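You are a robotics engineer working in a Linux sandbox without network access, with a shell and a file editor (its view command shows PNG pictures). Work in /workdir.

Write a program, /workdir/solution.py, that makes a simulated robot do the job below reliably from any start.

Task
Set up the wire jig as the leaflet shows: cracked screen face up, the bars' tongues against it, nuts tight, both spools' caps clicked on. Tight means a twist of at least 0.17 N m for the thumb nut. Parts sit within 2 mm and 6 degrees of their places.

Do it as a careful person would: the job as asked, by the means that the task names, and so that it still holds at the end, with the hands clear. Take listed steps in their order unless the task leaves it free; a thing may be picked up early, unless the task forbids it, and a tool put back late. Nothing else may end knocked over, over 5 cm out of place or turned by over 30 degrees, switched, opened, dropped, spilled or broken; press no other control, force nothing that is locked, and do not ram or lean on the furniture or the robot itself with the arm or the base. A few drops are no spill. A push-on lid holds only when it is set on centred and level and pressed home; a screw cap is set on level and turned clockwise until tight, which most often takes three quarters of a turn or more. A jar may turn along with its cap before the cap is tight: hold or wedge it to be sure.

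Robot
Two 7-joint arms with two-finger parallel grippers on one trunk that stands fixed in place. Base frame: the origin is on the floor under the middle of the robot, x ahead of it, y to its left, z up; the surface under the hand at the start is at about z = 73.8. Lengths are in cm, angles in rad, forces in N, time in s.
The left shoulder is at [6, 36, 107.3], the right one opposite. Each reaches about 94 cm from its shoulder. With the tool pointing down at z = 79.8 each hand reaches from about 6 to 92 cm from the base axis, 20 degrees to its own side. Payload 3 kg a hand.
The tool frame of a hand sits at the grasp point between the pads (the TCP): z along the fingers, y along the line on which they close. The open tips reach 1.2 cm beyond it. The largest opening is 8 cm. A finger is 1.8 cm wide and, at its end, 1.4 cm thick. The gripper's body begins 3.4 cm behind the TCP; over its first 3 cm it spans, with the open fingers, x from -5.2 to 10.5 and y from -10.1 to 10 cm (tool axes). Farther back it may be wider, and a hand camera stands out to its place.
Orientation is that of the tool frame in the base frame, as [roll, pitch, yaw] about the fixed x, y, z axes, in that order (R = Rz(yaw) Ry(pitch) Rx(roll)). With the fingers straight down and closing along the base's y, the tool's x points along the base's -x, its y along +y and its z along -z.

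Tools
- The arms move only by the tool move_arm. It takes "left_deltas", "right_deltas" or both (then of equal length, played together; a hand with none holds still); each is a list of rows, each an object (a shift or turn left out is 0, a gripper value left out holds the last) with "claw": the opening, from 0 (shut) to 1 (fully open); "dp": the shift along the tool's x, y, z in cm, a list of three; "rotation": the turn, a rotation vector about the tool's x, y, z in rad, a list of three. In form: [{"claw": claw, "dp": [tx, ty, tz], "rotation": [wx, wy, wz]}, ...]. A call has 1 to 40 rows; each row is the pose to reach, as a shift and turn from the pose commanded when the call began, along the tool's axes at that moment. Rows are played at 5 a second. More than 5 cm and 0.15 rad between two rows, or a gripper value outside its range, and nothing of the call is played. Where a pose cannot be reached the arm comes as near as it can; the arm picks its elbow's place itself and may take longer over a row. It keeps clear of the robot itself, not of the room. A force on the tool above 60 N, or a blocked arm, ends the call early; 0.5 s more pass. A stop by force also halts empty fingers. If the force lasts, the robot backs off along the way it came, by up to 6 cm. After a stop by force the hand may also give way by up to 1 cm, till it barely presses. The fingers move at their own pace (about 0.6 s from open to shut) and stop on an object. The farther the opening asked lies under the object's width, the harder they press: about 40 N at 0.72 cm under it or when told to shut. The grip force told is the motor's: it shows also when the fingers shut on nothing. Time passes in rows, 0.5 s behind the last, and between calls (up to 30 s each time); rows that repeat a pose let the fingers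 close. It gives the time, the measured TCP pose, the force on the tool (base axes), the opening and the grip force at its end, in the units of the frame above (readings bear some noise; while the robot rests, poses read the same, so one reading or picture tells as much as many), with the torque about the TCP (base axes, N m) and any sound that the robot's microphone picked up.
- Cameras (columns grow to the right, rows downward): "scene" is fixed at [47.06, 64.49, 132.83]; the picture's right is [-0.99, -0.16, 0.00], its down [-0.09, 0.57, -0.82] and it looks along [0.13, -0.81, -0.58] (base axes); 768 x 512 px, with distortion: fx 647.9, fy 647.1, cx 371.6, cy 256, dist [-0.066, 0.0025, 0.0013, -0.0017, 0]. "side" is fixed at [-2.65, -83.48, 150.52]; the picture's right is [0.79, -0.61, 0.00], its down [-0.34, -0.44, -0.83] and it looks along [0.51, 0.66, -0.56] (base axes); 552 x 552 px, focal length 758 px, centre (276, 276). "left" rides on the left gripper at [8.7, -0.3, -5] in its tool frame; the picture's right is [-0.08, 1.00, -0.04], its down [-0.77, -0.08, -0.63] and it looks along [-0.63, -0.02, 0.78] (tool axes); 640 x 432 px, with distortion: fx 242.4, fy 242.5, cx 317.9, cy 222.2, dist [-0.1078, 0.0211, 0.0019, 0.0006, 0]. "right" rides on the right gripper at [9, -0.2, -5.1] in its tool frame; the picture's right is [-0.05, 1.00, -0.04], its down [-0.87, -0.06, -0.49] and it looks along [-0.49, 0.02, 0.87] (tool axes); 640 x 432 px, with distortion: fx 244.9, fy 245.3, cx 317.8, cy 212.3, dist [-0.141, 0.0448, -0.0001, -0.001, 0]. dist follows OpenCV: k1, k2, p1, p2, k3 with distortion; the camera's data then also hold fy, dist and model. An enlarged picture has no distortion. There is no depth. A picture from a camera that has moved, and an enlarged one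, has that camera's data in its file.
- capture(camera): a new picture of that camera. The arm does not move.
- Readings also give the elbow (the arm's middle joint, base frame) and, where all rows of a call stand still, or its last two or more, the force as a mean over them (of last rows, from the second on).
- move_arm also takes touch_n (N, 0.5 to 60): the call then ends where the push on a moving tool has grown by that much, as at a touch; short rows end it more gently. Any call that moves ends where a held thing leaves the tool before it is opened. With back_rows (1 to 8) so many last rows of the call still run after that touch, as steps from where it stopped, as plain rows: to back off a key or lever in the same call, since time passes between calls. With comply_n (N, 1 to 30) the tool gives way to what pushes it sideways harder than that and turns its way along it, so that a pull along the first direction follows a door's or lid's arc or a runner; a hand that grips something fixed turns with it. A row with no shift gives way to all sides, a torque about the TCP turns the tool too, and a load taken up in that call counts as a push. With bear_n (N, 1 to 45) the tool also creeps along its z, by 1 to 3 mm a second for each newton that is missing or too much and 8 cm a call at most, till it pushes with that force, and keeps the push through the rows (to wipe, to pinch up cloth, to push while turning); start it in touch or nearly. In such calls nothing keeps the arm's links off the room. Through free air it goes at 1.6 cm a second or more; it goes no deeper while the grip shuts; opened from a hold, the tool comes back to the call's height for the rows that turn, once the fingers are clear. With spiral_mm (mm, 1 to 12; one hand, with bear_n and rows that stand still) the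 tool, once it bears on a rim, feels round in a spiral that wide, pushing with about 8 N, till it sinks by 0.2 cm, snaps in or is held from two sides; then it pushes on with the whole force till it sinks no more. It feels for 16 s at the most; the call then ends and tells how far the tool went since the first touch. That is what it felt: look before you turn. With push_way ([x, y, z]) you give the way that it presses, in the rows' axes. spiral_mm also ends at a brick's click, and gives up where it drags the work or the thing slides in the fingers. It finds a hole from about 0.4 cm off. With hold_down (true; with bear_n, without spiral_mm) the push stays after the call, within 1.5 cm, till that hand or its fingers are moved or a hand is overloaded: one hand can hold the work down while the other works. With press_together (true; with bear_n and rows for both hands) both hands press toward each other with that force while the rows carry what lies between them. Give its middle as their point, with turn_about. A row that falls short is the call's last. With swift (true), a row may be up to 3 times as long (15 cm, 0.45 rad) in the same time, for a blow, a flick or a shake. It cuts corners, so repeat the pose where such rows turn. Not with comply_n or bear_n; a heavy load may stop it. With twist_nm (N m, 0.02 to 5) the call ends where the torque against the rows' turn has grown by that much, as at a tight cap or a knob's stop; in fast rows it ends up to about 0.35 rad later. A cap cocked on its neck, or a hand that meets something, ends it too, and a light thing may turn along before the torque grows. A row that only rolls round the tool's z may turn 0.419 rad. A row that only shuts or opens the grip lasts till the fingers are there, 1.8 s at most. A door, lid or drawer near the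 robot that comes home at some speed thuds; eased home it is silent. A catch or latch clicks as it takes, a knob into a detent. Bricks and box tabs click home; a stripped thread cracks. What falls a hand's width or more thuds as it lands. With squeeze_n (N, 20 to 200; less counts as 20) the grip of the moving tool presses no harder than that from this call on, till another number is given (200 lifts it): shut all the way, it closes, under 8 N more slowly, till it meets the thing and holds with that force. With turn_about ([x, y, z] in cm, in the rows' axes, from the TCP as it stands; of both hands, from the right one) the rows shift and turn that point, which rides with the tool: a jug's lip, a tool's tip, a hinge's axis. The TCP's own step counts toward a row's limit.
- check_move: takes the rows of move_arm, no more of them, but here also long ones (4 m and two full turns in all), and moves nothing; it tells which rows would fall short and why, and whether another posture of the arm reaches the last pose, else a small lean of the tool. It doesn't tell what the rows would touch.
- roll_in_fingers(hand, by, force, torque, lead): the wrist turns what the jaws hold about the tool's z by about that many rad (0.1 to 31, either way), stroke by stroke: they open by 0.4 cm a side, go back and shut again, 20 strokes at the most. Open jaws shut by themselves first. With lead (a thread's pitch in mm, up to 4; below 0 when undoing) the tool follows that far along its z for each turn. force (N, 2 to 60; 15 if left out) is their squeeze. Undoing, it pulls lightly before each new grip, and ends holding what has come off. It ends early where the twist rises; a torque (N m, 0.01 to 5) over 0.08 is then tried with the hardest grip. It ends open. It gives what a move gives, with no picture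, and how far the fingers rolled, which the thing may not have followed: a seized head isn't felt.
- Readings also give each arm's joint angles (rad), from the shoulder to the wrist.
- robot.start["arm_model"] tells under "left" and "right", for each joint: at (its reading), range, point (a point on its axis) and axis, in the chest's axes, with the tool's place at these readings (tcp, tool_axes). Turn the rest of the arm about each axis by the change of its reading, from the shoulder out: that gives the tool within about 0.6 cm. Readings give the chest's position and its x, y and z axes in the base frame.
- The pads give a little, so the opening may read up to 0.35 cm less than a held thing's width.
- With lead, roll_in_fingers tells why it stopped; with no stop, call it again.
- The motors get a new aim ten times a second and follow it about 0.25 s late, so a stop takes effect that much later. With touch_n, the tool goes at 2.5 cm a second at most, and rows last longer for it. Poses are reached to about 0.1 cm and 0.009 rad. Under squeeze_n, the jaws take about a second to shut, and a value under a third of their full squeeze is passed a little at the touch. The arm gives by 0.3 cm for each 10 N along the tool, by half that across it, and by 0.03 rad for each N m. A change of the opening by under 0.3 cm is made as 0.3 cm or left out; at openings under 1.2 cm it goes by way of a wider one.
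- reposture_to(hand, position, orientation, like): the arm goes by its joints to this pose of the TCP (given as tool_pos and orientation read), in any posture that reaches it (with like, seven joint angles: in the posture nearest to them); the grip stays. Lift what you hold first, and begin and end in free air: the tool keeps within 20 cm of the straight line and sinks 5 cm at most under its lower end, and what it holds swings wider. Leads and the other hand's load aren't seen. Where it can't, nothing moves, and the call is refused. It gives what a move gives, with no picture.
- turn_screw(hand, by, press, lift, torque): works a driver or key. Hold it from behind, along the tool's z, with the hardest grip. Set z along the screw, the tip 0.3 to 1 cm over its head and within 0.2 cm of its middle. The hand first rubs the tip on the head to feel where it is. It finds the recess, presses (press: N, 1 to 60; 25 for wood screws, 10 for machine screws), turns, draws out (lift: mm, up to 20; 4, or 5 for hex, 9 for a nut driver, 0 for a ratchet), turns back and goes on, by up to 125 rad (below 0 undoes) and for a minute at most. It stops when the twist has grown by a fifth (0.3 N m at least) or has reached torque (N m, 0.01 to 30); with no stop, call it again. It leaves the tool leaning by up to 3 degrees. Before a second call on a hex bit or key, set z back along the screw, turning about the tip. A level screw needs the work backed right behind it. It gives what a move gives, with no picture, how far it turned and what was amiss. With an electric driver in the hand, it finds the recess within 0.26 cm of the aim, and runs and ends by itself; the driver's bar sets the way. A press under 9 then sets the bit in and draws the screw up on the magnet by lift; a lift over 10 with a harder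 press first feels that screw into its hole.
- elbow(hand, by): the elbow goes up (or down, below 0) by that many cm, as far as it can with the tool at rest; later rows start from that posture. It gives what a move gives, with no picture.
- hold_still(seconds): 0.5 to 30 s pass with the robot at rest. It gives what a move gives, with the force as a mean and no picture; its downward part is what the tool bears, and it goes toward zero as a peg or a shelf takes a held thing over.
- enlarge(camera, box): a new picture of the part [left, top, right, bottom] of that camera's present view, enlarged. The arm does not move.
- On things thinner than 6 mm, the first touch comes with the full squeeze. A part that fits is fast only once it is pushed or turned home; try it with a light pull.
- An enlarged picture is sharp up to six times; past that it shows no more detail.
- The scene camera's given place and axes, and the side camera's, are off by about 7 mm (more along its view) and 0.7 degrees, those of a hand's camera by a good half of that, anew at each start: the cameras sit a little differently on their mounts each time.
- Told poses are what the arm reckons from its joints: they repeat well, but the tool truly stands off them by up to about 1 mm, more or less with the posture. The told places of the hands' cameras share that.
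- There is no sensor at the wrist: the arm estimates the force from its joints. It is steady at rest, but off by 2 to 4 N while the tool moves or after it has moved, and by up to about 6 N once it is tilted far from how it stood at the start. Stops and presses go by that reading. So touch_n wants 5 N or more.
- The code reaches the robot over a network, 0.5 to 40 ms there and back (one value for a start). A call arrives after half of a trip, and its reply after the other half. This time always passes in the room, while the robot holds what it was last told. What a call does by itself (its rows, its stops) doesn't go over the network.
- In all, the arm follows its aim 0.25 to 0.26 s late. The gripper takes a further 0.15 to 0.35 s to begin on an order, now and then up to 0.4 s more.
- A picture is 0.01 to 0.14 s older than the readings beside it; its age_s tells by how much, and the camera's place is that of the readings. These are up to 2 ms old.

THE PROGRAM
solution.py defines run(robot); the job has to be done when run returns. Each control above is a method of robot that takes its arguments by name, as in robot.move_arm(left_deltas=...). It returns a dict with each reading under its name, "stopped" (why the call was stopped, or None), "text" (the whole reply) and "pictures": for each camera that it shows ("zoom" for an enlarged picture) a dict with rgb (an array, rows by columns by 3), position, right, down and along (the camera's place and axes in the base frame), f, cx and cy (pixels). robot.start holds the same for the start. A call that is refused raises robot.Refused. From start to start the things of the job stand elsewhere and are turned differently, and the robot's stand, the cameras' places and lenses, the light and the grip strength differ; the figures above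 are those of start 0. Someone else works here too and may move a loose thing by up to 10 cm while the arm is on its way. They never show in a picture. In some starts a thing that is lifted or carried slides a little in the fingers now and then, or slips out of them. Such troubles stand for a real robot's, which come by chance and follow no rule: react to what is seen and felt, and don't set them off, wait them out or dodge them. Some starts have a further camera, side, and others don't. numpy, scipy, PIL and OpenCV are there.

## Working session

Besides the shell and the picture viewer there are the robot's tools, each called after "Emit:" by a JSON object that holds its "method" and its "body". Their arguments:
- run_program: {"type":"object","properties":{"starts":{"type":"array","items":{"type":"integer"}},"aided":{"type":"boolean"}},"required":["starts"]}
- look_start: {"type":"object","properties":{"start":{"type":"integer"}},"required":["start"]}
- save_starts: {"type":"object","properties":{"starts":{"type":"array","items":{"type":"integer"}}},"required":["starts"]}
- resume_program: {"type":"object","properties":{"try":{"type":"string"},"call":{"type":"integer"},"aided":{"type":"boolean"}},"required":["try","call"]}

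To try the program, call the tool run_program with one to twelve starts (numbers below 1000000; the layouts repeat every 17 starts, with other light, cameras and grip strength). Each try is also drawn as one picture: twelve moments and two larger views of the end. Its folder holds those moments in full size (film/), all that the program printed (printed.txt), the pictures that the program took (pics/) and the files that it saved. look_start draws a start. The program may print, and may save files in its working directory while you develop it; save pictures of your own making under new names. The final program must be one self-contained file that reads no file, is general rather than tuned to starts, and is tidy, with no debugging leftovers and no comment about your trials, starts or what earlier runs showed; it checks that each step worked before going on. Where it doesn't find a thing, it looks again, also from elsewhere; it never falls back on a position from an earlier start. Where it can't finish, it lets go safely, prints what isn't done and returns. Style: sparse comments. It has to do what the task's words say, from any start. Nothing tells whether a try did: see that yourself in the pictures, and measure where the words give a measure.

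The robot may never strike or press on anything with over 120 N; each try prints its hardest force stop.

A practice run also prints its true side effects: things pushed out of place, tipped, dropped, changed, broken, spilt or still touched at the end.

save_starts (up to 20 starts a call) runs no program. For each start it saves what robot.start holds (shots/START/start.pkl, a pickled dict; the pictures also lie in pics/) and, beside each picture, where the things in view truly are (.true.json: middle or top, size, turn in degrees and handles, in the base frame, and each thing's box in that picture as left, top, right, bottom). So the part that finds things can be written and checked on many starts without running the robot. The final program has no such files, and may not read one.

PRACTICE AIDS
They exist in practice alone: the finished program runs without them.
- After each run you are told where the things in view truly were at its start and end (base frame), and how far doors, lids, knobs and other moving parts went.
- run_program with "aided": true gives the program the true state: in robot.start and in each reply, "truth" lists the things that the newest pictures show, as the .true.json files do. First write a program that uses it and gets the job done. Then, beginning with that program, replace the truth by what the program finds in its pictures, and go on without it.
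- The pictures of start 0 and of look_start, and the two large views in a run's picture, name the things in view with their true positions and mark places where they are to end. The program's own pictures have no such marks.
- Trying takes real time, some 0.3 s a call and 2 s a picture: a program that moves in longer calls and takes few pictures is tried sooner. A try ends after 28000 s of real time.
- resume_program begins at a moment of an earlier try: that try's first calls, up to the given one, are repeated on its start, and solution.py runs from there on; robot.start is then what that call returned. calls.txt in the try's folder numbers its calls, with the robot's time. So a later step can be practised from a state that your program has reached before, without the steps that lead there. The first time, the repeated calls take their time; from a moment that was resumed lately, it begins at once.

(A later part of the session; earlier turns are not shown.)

View /workdir/tmp/a.png

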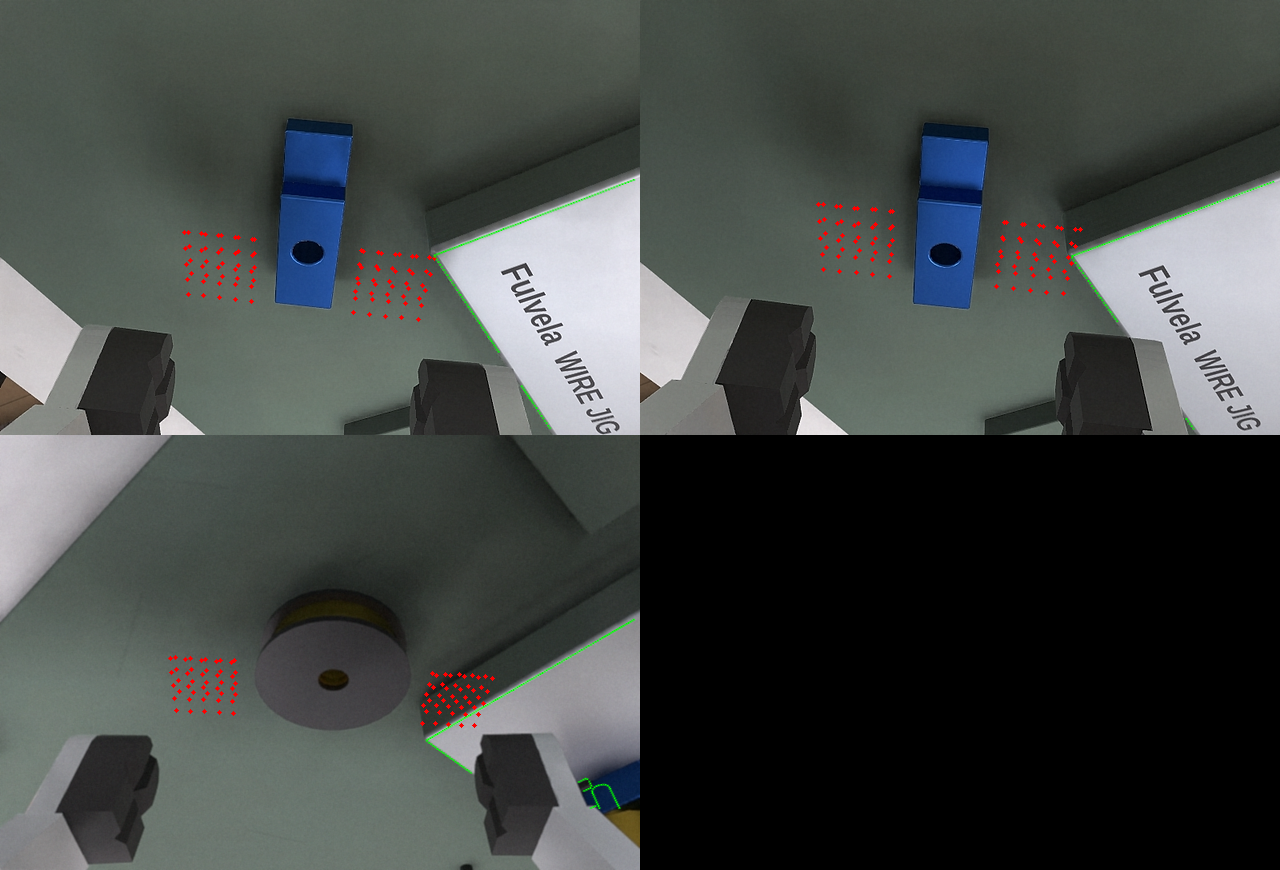

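```bash
cd /workdir; wc -l src/*.py; cat src/f_plan.py
```

```text
  161 src/a_geom.py
  120 src/b_models.py
  249 src/c_vision.py
  211 src/d_arm.py
  244 src/e_scene.py
  179 src/f_plan.py
  422 src/g_job.py
 1586 total


# ---------------------------------------------------------------- choosing grips and ways

PITCHES = np.array([0, 8, -8, 16, -16, 24, -24, -28, 32, 40, 44]) * DEG
FINGER_ROOM = 0.9
STUFF_HEIGHT = 4.8

# pose: the tool in the part's frame; play: by how much the fingers may close farther as the part turns to them.
Grip = namedtuple("Grip", "pose width play cost")
Plan = namedtuple("Plan", "cost arm part grip target")
NO_PLAN = Plan(np.inf, None, None, None, None)


def cheapest(plans):
    return min(plans, key=lambda plan: plan.cost, default=NO_PLAN)


def holds(kind, slope):
    """Rows of (closing line, skew, x, height, bite, width, cost) for the ways to take hold of a part."""
    rows = [(rot([0, 0, yaw * DEG])[:, 1], 0, x, kind.waist, kind.bite, kind.width, 2 * (x != 0))
            for yaw in range(0, 360, kind.flats) for x in {BAR: (0, 0.9, -1.0), SCREEN: (0, 3.1, -3.1)}.get(kind, [0])]
    rows += [(*row[:4], kind.bite - 0.3, kind.width, 2) for row in rows if kind.proud and slope < TUMBLED]
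    # A part on its side cannot be tipped upright when held by its faces, only moved out of a tight spot.
    rows += [(sign * UP, 0, 0, kind.height / 2, 0.3, kind.height, -12) for sign in (-1, 1)]
    if kind is not BAR:
        return rows
    askew = [((0, sign, 0), skew, x, 0.5, 0.3, kind.width, 4)
             for sign, skew, x in lattice([-1, 1], [-22, 22], [-0.7, 1.6])]
    ends = [((sign, 0, 0), 0, middle_of(BAR)[0], 0.25, 0.15 if slope < TUMBLED else 0.35, BAR_TIP + BAR_TAIL, 2)
            for sign in (-1, 1)]
    return ends if slope > np.pi - TUMBLED else rows + askew + ends


def grips(part, scale):
    kind, slope = part.kind, slope_of(part.pose)
    up = UP if slope < TUMBLED else part.pose[2, :3]
    for across, skew, x, height, bite, width, cost in holds(kind, slope):
        if abs(up @ across) > 0.45:
            continue
        along = unit(np.cross(across, up))
        frame = pose(scale * np.array([x, 0, height]), np.c_[along, across, np.cross(along, across)])
        play = 2.2 * FINGER_HALF * abs(np.tan(skew * DEG))
        for pitch in PITCHES[:1 if across[2] else 5 if kind is SCREEN else None]:
            axes = tool_axes(skew * DEG, pitch)
            position = [*(-0.8 * axes[:2, 2]), -bite - (FINGER_POINTS @ axes[2]).min()]
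            yield Grip(frame @ pose(position, axes), width * scale + play, play, cost)


class Planner:
    def __init__(self, bench, arms):
        self.bench, self.arms = bench, arms
        self.failed = []

    def room(self, points):
        """The distance to the leaflet behind the mat and to what may stand beside it."""
        x, y, z = apply(inv(self.bench.mat), points).T
        return min((15.5 + 0.6 * z - y).min(), np.maximum(38 - np.abs(x), z - 25).min())

    def clearance(self, points, but):
        bench = self.bench
        distances, points = [1.0], points[points[:, 2] < bench.level + 5]
        for place, solids in [(bench.mat, bench.solids["mat"]), *bench.things(but)]:
            local, doubt = apply(inv(place), points), 0.25 * any(place is part.pose for part in bench.loose)
            distances += [s.distance(local) - doubt for s in solids if s.solid and len(local)]
        return min(distances)

    def cost(self, arm, tool, width, but):
        slack, roll, lean = arm.slack(tool), abs(arm.roll(tool)), 180 - slope_of(tool) / DEG
        if slack < 0.5 or roll > ROLL_RANGE - 0.15 or lean > 47:
            return np.inf
        points = apply(tool, hand_points(width + FINGER_ROOM))
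        clearance = min(self.clearance(points[:-len(BODY_POINTS)], but),
                        self.clearance(points[-len(BODY_POINTS):], but) - 0.4)
        if clearance < -0.25:
            return np.inf
        failures = sum(a is arm and norm(T - tool) < 0.8 for a, T in self.failed)
        return (2 * max(0, 2.5 - slack) + 0.1 * roll ** 2 + lean / 16 + 2 * max(0, 1 - self.room(points))
                + 3 * max(0, 0.5 - clearance) + 60 * max(0, 0.08 - clearance) + 4 * failures)

    # ---- with an empty hand

    def handiest(self, tools, width, but):
        return cheapest(Plan(self.cost(arm, tool, width, but) + norm(arm.miss(tool)) / 20, arm, None, None, tool)
                        for tool in tools for arm in self.arms)

    def to_view(self, part):
        return self.handiest([pose(part.middle + 10 * UP, tool_axes(yaw * DEG)) @ pose([back, 0, 0])
                              for yaw in range(0, 360, 30) for back in (2, 7)], FULL_GAP, part)

    def to_touch(self, seat):
        """The arm and the pose at which its shut fingertips would be just above the seated part."""
        kind, tools = seat.kind, []
        top = apply(self.bench.place_of(seat), (max(kind.height + kind.proud, seat.lead_in) + 0.5) * UP)
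        for yaw in range(0, 360, 15):
            for pitch in PITCHES[:1 if kind is NUT else -1]:
                axes = tool_axes(yaw * DEG, pitch)
                tips = FINGER_POINTS * [1, 0, 1] @ axes.T
                tools.append(pose(top - tips[tips[:, 2] < tips[:, 2].min() + 0.02].mean(0), axes))
        plan = self.handiest(tools, 0, seat)
        if plan.cost == np.inf:
            raise Trouble(f"the seat of the {seat.label} is out of reach")
        return plan

    # ---- with a part

    def carry(self, part, targets):
        """The best way to take the part in one go; targets(grip) offers (pose, price) pairs for it."""
        plans, known = [], {}
        for grip in grips(part, self.bench.scale):
            for arm in self.arms:
                taking = grip.cost + self.cost(arm, part.pose @ grip.pose, grip.width, part)
                for target, price in targets(grip) if taking < cheapest(plans).cost else ():
                    tool = target @ grip.pose
                    key = (arm.hand, *tool.round(1).flat)
                    if key not in known:
                        known[key] = self.cost(arm, tool, grip.width, part)
                    plans = [cheapest([*plans, Plan(taking + known[key] + price, arm, part, grip, target)])]
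        return cheapest(plans)

    def to_seat(self, part, seat):
        place = self.bench.place_of(seat)
        miss = (part.pose - place)[:3, 3] * [1, 1, 0]
        if part.kind is SCREEN and norm(miss) < 0.4:
            place = shifted(place, -0.07 * unit(miss))
        targets = [(place @ flat((0, 0, 0), turn * DEG), 0) for turn in range(0, 360, part.kind.symmetry)]
        return self.carry(part, lambda grip: [] if grip.play or slope_of(part.pose) > TUMBLED else targets)

    def free_spot(self, part):
        """A clear place on the mat, handy for both arms."""
        bench = self.bench
        if part.kind is SCREEN:
            return apply(bench.mat, bench.scale * np.array([0, RISER_Y, RISER_HEIGHT]))
        spots = apply(bench.mat, bench.scale * lattice(np.arange(-24, 25, 1.5), np.arange(-18, -7, 1.5), [0]))
        spots = sorted(spots, key=lambda p: -min(arm.slack(pose(p, DOWN)) for arm in self.arms))
        for margin in (2.5, 1.5, 0.5):
            rings = np.vstack([disc(0, 0, r) for r in np.linspace(0.3, part.kind.radius + margin, 6)])
            for spot in spots:
                if self.clearance(spot + np.c_[rings, np.full(len(rings), 0.45)], part) > 0.2:
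                    return spot
        raise Trouble("there is no free spot on the mat")

    def releases(self, kind, grip, spot):
        """Poses in which the gripped part can be let go on the spot, each priced by its remaining slope."""
        upright = np.arctan2(grip[2, 0], 1e-6 - grip[2, 2])
        lowest = np.vstack([self.bench.hull(kind), apply(grip, FINGER_POINTS + [0, 0, 0.1])])
        for pitch in {np.clip(upright, least * DEG, most * DEG) for least, most in ((-28, 44), (-22, 36), (-16, 28))}:
            for yaw in range(0, 360, 30):
                axes = tool_axes(yaw * DEG, pitch) @ grip[:3, :3].T
                target = pose(spot - [*axes[:2] @ middle_of(kind), (lowest @ axes[2]).min()], axes)
                yield target, slope_of(target) / DEG / 2

    def by_way_of_mat(self, part, seat):
        """The best way to lay the part down, or tip it toward upright, so that it can be taken to its seat."""
        spot, lying, onward = self.free_spot(part), part.pose, []
        for yaw in range(0, part.kind.symmetry, 30):
            part.pose = flat(spot, yaw * DEG)
            onward.append(self.to_seat(part, seat).cost)
        part.pose = lying
        return self.carry(part, lambda grip: [(T, price + onward[round(yaw_of(T) / DEG / 30) % len(onward)])
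                                              for T, price in self.releases(part.kind, grip.pose, spot)])

    def to_put_away(self, arm, held):
        grip = inv(held.pose)
        return min(self.releases(held.kind, grip, self.free_spot(held)),
                   key=lambda release: release[1] + self.cost(arm, release[0] @ grip, arm.gap, held))[0]

    def way(self, arm, goal):
        """The lowest clear way to the goal: up, across and down."""
        floor = self.bench.mat[2, 3] + STUFF_HEIGHT
        hand = np.vstack([hand_points(arm.gap), [0, 0, TIP + 0.5]])
        needed = min(0.5, *(self.room(apply(T, hand)) for T in (arm.aim, goal)))
        for level in floor + np.arange(2.5, 25, 1.5):
            corners = [shifted(T, max(0, level - T[2, 3]) * UP) for T in (arm.aim, goal)]
            rows = arm.path(corners)[len(arm.path(corners[:1])):]
            points = np.vstack([apply(T, hand) for T in rows])
            if points[:, 2].min() > floor + 0.7 and self.room(points) >= needed:
                break
        return [arm.within_reach(T, 0.3) for T in corners] + [goal]
```

```bash
cd /workdir; cat src/g_job.py | head -620
```

```text
# ---------------------------------------------------------------- the job

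TABLE_HEIGHT = 74.0
VIEWS = ((135, 0, 24), (45, -20, 38), (45, 5, 15), (-45, -20, 20), (-135, 10, 26))
MAX_DRAW = 4.0
STROKE, NUT_SQUEEZE, NUT_STOP, NUT_TIGHT = 270 * DEG, 50, 0.28, 0.21
CAP_FORCE, CAP_PLAY = 48, 0.07


class Job:
    def __init__(self, robot):
        readings = dict(robot.start)
        self.arms = [Arm(robot, readings, hand) for hand in ("left", "right")]
        self.viewpoints = cycle([(0, 0), (4, 5), (-4, -4), (-3, 11)])
        self.arm, self.bench, self.planner, self.held = self.arms[0], None, None, None

    # ---- getting about

    def use(self, arm):
        for other in self.arms:
            if other is not arm:
                other.park()
        self.arm = arm

    def travel(self, arm, goal, gap=None):
        self.use(arm)
        if not self.held:
            arm.straighten()
        arm.move(*self.planner.way(arm, goal), gap=gap)

    def hover(self, seat):
        plan = self.planner.to_touch(seat)
        self.travel(plan.arm, shifted(plan.target, 2 * UP), seat.kind.width + 2)
        return plan.arm

    # ---- finding the plate

    def seek_plate(self, arm, height):
        for x, y in ((58, 5), (58, 22), (58, -10), (48, 10), (66, 14)):
            arm.move(arm.within_reach(pose([x, arm.side * y, 108], tool_axes(0, 0.25))), gap=FULL_GAP)
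            area = flat([x + 12, arm.side * y, height], -np.pi / 2)
            plate = find_plate(arm.look(patch(area, 35, 25)), SOLIDS["plate"], area, 1.2)
            if plate is not None:
                return flat([*plate[:2, 3], height], yaw_of(plate))
        raise Trouble("the jig plate is not to be seen")

    def sight_plate(self, arm):
        """Shots of the plate from several sides, its pose in each, and its height by touch."""
        self.use(arm)
        plate = self.seek_plate(arm, TABLE_HEIGHT + MAT_THICK + PLATE_THICK)
        middle, shots, places = plate[:3, 3], [], []
        for roll, pitch, distance in VIEWS:
            axes = tool_axes(arm.easy_yaw(middle) + arm.side * roll * DEG, pitch * DEG)
            view = pose(middle - axes @ (distance * unit(np.array([-0.35, 0, 1])) + arm.mount[:3, 3]), axes)
            above = pose([*view[:2, 3], max(view[2, 3], arm.aim[2, 3])], axes)
            arm.play(arm.path([arm.within_reach(T) for T in (above, view)]), FULL_GAP)
            shot = arm.look(patch(plate, 12.5, 9))
            place = find_plate(shot, SOLIDS["plate"], plate, 1.2)
            if place is not None:
                shots.append(shot)
                places.append(place)
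        if len(shots) < 3:
            raise Trouble("the jig plate was seen too seldom")
        plate = calibrate(shots, places, middle[2])[1]
        spot = arm.within_reach(pose(apply(plate, [-5 * arm.side, -6, 0]), tool_axes(yaw_of(plate) + np.pi / 2)), 0.5)
        arm.move(shifted(spot, 9 * UP), shifted(spot, 3.5 * UP), gap=0)
        if arm.feel(shifted(spot, -1.5 * UP), 6) < 0.2:
            raise Trouble("the jig plate was not felt")
        height = arm.tool[2, 3] - TIP
        arm.move(shifted(spot, 9 * UP))
        return shots, places, height

    def get_bearings(self):
        """Calibrates both hand cameras on the plate."""
        sightings = [persist(lambda: self.sight_plate(arm), lambda: arm.rise(100), 3) for arm in self.arms]
        scale, plates = np.mean([calibrate(*sighting)[2] for sighting in sightings]), []
        for arm, (shots, places, height) in zip(self.arms, sightings):
            arm.camera_error, plate, _ = calibrate(shots, places, height, scale)
            arm.white = white_of(shots, places)
            plates.append(plate)
            arm.offset = (plates[0] - plate)[:3, 3].clip(-0.25, 0.25)
            arm.aim = shifted(arm.aim, arm.offset)
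        self.bench = Bench(plates[0], scale)
        self.planner = Planner(self.bench, self.arms)

    def overlook(self, arm, x, y):
        axes = tool_axes(yaw_of(self.bench.mat) + np.pi / 2, 0.26)
        view = pose(apply(self.bench.mat, [x, y, 36]) - axes @ arm.mount[:3, 3], axes)
        self.travel(arm, arm.within_reach(view), FULL_GAP)

    def refind_plate(self):
        bench = self.bench
        for x, y in ((0, -12), (-8, -20), (8, -6)):
            self.overlook(self.arm, x, y)
            shot = self.arm.look(patch(bench.plate, 23, 19))
            plate = find_plate(shot, bench.solids["plate"], bench.plate, 0.1, bench.things(*bench.loose)[1:])
            if plate is not None:
                bench.plate = levelled(plate)
            with suppress(Trouble):
                return bench.locate_plate(self.arm.look(patch(bench.plate, 13, 10)))
        raise Trouble("the jig plate is not to be seen")

    # ---- finding the parts

    def survey(self):
        """Finds the loose parts; each survey looks from somewhat other places than the last."""
        bench, views = self.bench, []
        dx, dy = next(self.viewpoints)
        first, second = sorted(self.arms, key=lambda arm: arm is not self.arm)
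        for arm, x in ((first, -22 * first.side), (first, 0), (second, -22 * second.side)):
            self.overlook(arm, x + dx, dy - 16)
            for y in (-15, 3):
                area = bench.mat @ pose([x, y, 0])
                views.append((arm.look(patch(area, 17, 12)), area, (16, 11)))
        bench.scan(views)
        for part in [part for part in bench.loose if part.score < SURE]:
            if len(bench.loose_ones(part.kind)) < bench.wanted(part.kind):
                self.inspect(part)

    def inspect(self, part):
        """Looks for a doubtful part from nearer by, and forgets it if it is not there."""
        plan = self.planner.to_view(part)
        if plan.cost < 12:
            self.travel(plan.arm, plan.target, FULL_GAP)
        if plan.cost >= 12 or not self.view_part(part, 4):
            self.bench.loose.remove(part)

    def view_part(self, part, doubt):
        seen = self.bench.examine(self.arm.look(self.bench.corners(part.kind, part.pose, doubt)), part, doubt)
        part.pose, part.score = seen.pose, seen.score
        return seen.score >= SURE

    def view_seat(self, seat):
        """Renews the plate's pose, and that of the held part in the hand, from one picture."""
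        bench, held, in_view = self.bench, self.held, []
        points = bench.corners(seat.kind, bench.place_of(seat), max(1, 4 - seat.kind.radius))
        if held:
            points = np.vstack([points, bench.corners(held.kind, self.arm.tool @ held.pose, 0.8)])
        shot = self.arm.look(points)
        if held:
            in_view = [bench.measure_held(shot, held)]
            held.pose = inv(shot.tool) @ in_view[0].pose
        bench.locate_plate(shot, in_view)
        return shot

    def sits(self, seat, proud):
        """Looks, from two sides if need be, whether the part is in place; one that is askew counts as loose again."""
        bench = self.bench
        part = bench.measure_seated(self.view_seat(seat), seat)
        if not bench.is_seated(part, seat):
            self.planner.failed.append((self.arm, self.planner.to_touch(seat).target))
            self.hover(seat)
            part = bench.measure_seated(self.view_seat(seat), seat)
        seat.filled = bench.is_seated(part, seat)
        seat.done &= seat.filled
        if seat.filled or part.score >= SURE:
            bench.loose = [p for p in bench.loose if not bench.same(p, part)] + [part] * (not seat.filled)
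        return seat.filled and (part.pose - bench.place_of(seat))[2, 3] < proud + 0.16

    def look_over(self):
        """Checks the seat in hand and the parts that nothing holds in place."""
        bench = self.bench
        for seat in bench.to_do()[:1] + [seat for seat in bench.seats if seat.done]:
            if not (seat.done and bench.is_held_down(seat)):
                self.hover(seat)
                self.sits(seat, seat.kind.proud)

    # ---- handling

    def approach(self, plan):
        """Goes over the part and tells whether it lies as the plan expects."""
        part, expected = plan.part, plan.part.pose
        self.travel(plan.arm, shifted(expected @ plan.grip.pose, 3.5 * UP), plan.grip.width + 3)
        if slope_of(expected) < TUMBLED and not self.view_part(part, 1.8):
            self.planner.failed.append((plan.arm, expected @ plan.grip.pose))
            self.inspect(part)
            return False
        return norm((part.pose - expected)[:3, 3]) < 0.4 and norm(rotvec(inv(expected) @ part.pose)) < 0.15

    def pick(self, plan):
        arm, part, grip = plan.arm, plan.part, plan.grip
        if part.kind.proud and any(self.bench.is_seated(part, seat) for seat in self.bench.seats):
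            raise Trouble(f"the {part.kind.name} that was taken for loose sits on a post")
        goal = part.pose @ grip.pose
        self.planner.failed.append((arm, goal))
        arm.straddle(goal, grip.width + FINGER_ROOM)
        arm.set_gap(0, squeeze_n=part.kind.squeeze)
        if not -0.45 - grip.play < arm.gap - grip.width < 0.25:
            raise Trouble(f"the {part.kind.name} is not between the fingers")
        self.planner.failed.pop()
        self.held = Part(part.kind, inv(arm.tool) @ part.pose)
        self.held.pose[1, 3] = inv(grip.pose)[1, 3]
        self.bench.loose.remove(part)

    def let_go(self):
        self.arm.set_gap(self.arm.gap + FINGER_ROOM)
        self.held = None
        self.arm.rise(self.arm.aim[2, 3] + 3.5)

    def lay_down(self, target):
        arm, goal = self.arm, target @ inv(self.held.pose)
        self.travel(arm, shifted(goal, 2 * UP))
        arm.feel(shifted(goal, -0.2 * UP), 6, 0.3)
        part = Part(self.held.kind, target)
        self.let_go()
        self.bench.loose.append(part)
        if slope_of(target) > 10 * DEG:
            self.inspect(part)
        return part

    def fetch(self, seat):
        """Picks up a part for the seat, first setting it upright or in a handier place if need be."""
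        bench, planner, laid = self.bench, self.planner, None
        for _ in range(10):
            parts = bench.loose_ones(seat.kind)
            parts = [part for part in parts if part is laid or part.middle[2] > bench.level] or parts
            if not parts:
                raise Trouble(f"no loose {seat.kind.name} is to be seen")
            direct = cheapest(planner.to_seat(part, seat) for part in parts)
            detour = cheapest(planner.by_way_of_mat(part, seat) for part in parts if direct.cost > 4)
            plan = direct if direct.cost < detour.cost + 2 else detour
            if plan.cost == np.inf:
                break
            if self.approach(plan):
                self.pick(plan)
                if plan is direct:
                    return plan.target
                laid = self.lay_down(plan.target)
            elif plan.part not in bench.loose:
                raise Trouble(f"the {seat.kind.name} is no longer where it lay")
        raise Trouble(f"no {seat.kind.name} can be gripped")

    def insert(self, seat, target):
        """Lines the held part up over its seat, lowers it until it rests there and lets go."""
        arm, bench, kind = self.arm, self.bench, seat.kind
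        in_plate = inv(bench.plate) @ target

        def tool_at(height, back=0.0):
            return bench.plate @ in_plate @ pose([-back, 0, height]) @ inv(self.held.pose)

        def height():
            return arm.miss(tool_at(0))[2]

        self.travel(arm, tool_at(seat.lead_in + 1))
        self.view_seat(seat)
        for back in np.array([0.1, 0.15, 0.2]) * (kind is BAR):
            arm.move(tool_at(seat.lead_in + 0.4), step=1.5)
            self.view_seat(seat)
            arm.move(tool_at(seat.lead_in + 0.2))
            if kind is not SCREEN and arm.feel(tool_at(seat.lead_in - 0.6), 6) > 0.25:
                arm.spiral()
            if kind.proud + 0.1 < height() < seat.lead_in - 0.3 or kind is SCREEN:
                arm.feel(tool_at(0.75 * kind.proud - 0.3, back), 8, via=[tool_at(height() - 0.1, back)])
            if height() < min(kind.proud + 0.4, 1.0):
                if kind in (SCREEN, BAR):
                    self.bed_in(bench.plate @ in_plate, tool_at(0), 0.1 * (kind is BAR))
                seat.filled = True
                return self.let_go()
        raise Trouble(f"the {kind.name} does not go down onto its seat")

    def bed_in(self, place, tool, inward):
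        """Shakes the part down between its guides, then slides it inward or else centres it along them."""
        arm, along = self.arm, place[:3, 0]
        steps = [(0, aside, -0.25) for aside in (0.1, 0.1, -0.1, -0.1, 0)] + [(inward, 0, -0.1)]
        arm.play([shifted(tool, place[:3, :3] @ step) for step in steps])
        for _ in range(0 if inward else 2):
            off = arm.miss(tool)[:3] @ along
            if abs(off) > 0.06:
                arm.play([shifted(arm.aim, lift * UP - off * along) for lift in (0.15, 0.15, 0)])

    def draw_plate_near(self):
        """Slides the plate a little by its near spindle if a stud is at the limit of reach."""
        bench = self.bench
        studs = [pose(bench.place_of(seat)[:3, 3] + 1.6 * UP, DOWN) for seat in bench.seats if seat.kind is BAR]
        slack = min(max(arm.slack(stud) for arm in self.arms) for stud in studs)
        distance = min(3 - slack, MAX_DRAW + (inv(bench.mat) @ bench.plate)[1, 3])
        if slack > 1.5 or distance < 0.5:
            return
        grip = bench.plate @ pose([0, -SPINDLE_Y * bench.scale, 0.8 + TIP], tool_axes(np.pi / 2))
        arm = max(self.arms, key=lambda arm: arm.slack(grip))
        self.travel(arm, shifted(grip, 3 * UP), 2.5)
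        arm.straddle(grip, 2.5)
        arm.set_gap(0, squeeze_n=40)
        arm.play(arm.path([shifted(grip, -distance * bench.plate[:3, 1])], 0.3))
        self.let_go()
        self.refind_plate()

    # ---- fastening

    def tighten(self, seat):
        """Runs the nut down in long strokes until it twice withstands a slow twist of more than NUT_TIGHT."""
        bench, arm = self.bench, self.hover(seat)
        nut = bench.measure_seated(self.view_seat(seat), seat).pose
        facet, opening = NUT.flats * DEG, bench.scale * NUT.width + 0.55
        yaw = wrap(yaw_of(nut), yaw_and_lean(arm.aim)[0], facet)
        lifted = np.r_[nut[:2, 3], bench.place_of(seat)[2, 3] + 0.6 + TIP]
        # Bearing down on the nut keeps the plate from turning along.
        pressed = lifted - 0.3 * UP

        def grip_at(wrist):
            arm.spin(lifted, -facet * round((wrist - arm.wrist) / facet))
            arm.set_gap(0, squeeze_n=NUT_SQUEEZE)

        def holds_firm(turn):
            grip_at(max(0, arm.wrist))
            for step in [turn] + [facet / 6] * 6:
                arm.spin(pressed, step, pace=0.07)
                loaded = arm.twist
                if loaded > NUT_TIGHT:
                    break
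            arm.set_gap(opening)
            return loaded - arm.twist > NUT_TIGHT

        arm.straddle(pose(lifted, tool_axes(yaw)), opening)
        for _ in range(18):
            grip_at(STROKE / 2)
            free = arm.spin(pressed, STROKE, twist_nm=NUT_STOP)
            arm.set_gap(opening)
            if not free and holds_firm(facet / 6) and any(holds_firm(facet) for _ in range(3)):
                return arm.rise(lifted[2] + 3.5)
        raise Trouble("the nut does not get tight")

    def press_home(self, seat):
        """Presses the cap down with shut fingers, giving way sideways, until it clicks."""
        if self.clicked():
            return
        plan = self.planner.to_touch(seat)
        arm = plan.arm
        self.travel(arm, shifted(plan.target, UP), 0)
        arm.set_gap(0)
        rest = arm.force
        arm.play(arm.path([shifted(plan.target, -1.3 * UP)], 0.7))
        for _ in range(20):
            push = arm.force - rest
            if self.clicked() or push[2] > CAP_FORCE or not arm.play([shifted(arm.aim, [*(0.01 * push[:2]), -0.25])]):
                break
        arm.move(shifted(plan.target, 2 * UP), step=1)
        arm.set_gap(CAP.width + 2)
        if not self.clicked():
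            raise Trouble("the cap did not click")

    def clicked(self):
        return any(word in arm.sounds for arm in self.arms for word in ("snap", "click"))

    # ---- the steps

    def fit_part(self, seat):
        kind = seat.kind
        if not seat.filled:
            if kind in (BAR, NUT):
                self.draw_plate_near()
            target = self.fetch(seat)
            for arm in self.arms:
                arm.sounds = ""
            self.insert(seat, target)
            if not self.sits(seat, kind.proud):
                raise Trouble(f"the {kind.name} does not sit right")
        if kind.proud:
            (self.tighten if kind is NUT else self.press_home)(seat)
            if not self.sits(seat, CAP_PLAY * (kind is CAP)):
                raise Trouble(f"the {kind.name} is not fully down")
        seat.done = True

    def advance(self):
        for seat in self.bench.to_do()[:1]:
            self.fit_part(seat)
        if not self.bench.to_do():
            self.look_over()

    def free_hand(self):
        """Gets the working hand clear, laying down what it still holds."""
        arm = self.arm
        arm.call("hold_still", seconds=1)
        if not (self.held and arm.grips_something):
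            return self.let_go()
        arm.rise(self.bench.mat[2, 3] + STUFF_HEIGHT + 3)
        self.lay_down(self.planner.to_put_away(arm, self.held))

    def take_stock(self):
        self.free_hand()
        self.refind_plate()
        self.survey()
        self.look_over()

    def work(self):
        self.get_bearings()
        persist(self.survey, self.free_hand, 3)
        for _ in range(2 * len(self.bench.seats)):
            if self.bench.to_do():
                persist(self.advance, self.take_stock, 8)

    def withdraw(self):
        with suppress(Trouble):
            if self.arm.grips_something:
                self.free_hand()
        for arm in self.arms:
            with suppress(Trouble):
                arm.park()

    def undone(self):
        return [seat.label for seat in (self.bench.to_do() if self.bench else seats_in_order(1))]


def persist(step, recover, attempts):
    for attempt in range(attempts):
        try:
            if attempt:
                recover()
            return step()
        except Trouble as trouble:
            print(f"Trouble: {trouble}")
    raise Trouble("no attempts are left")


def run(robot):
    job = Job(robot)
    with suppress(Trouble):
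        job.work()
    job.withdraw()
    print("Not done: " + ", ".join(job.undone()) if job.undone() else "The wire jig is set up.")
```

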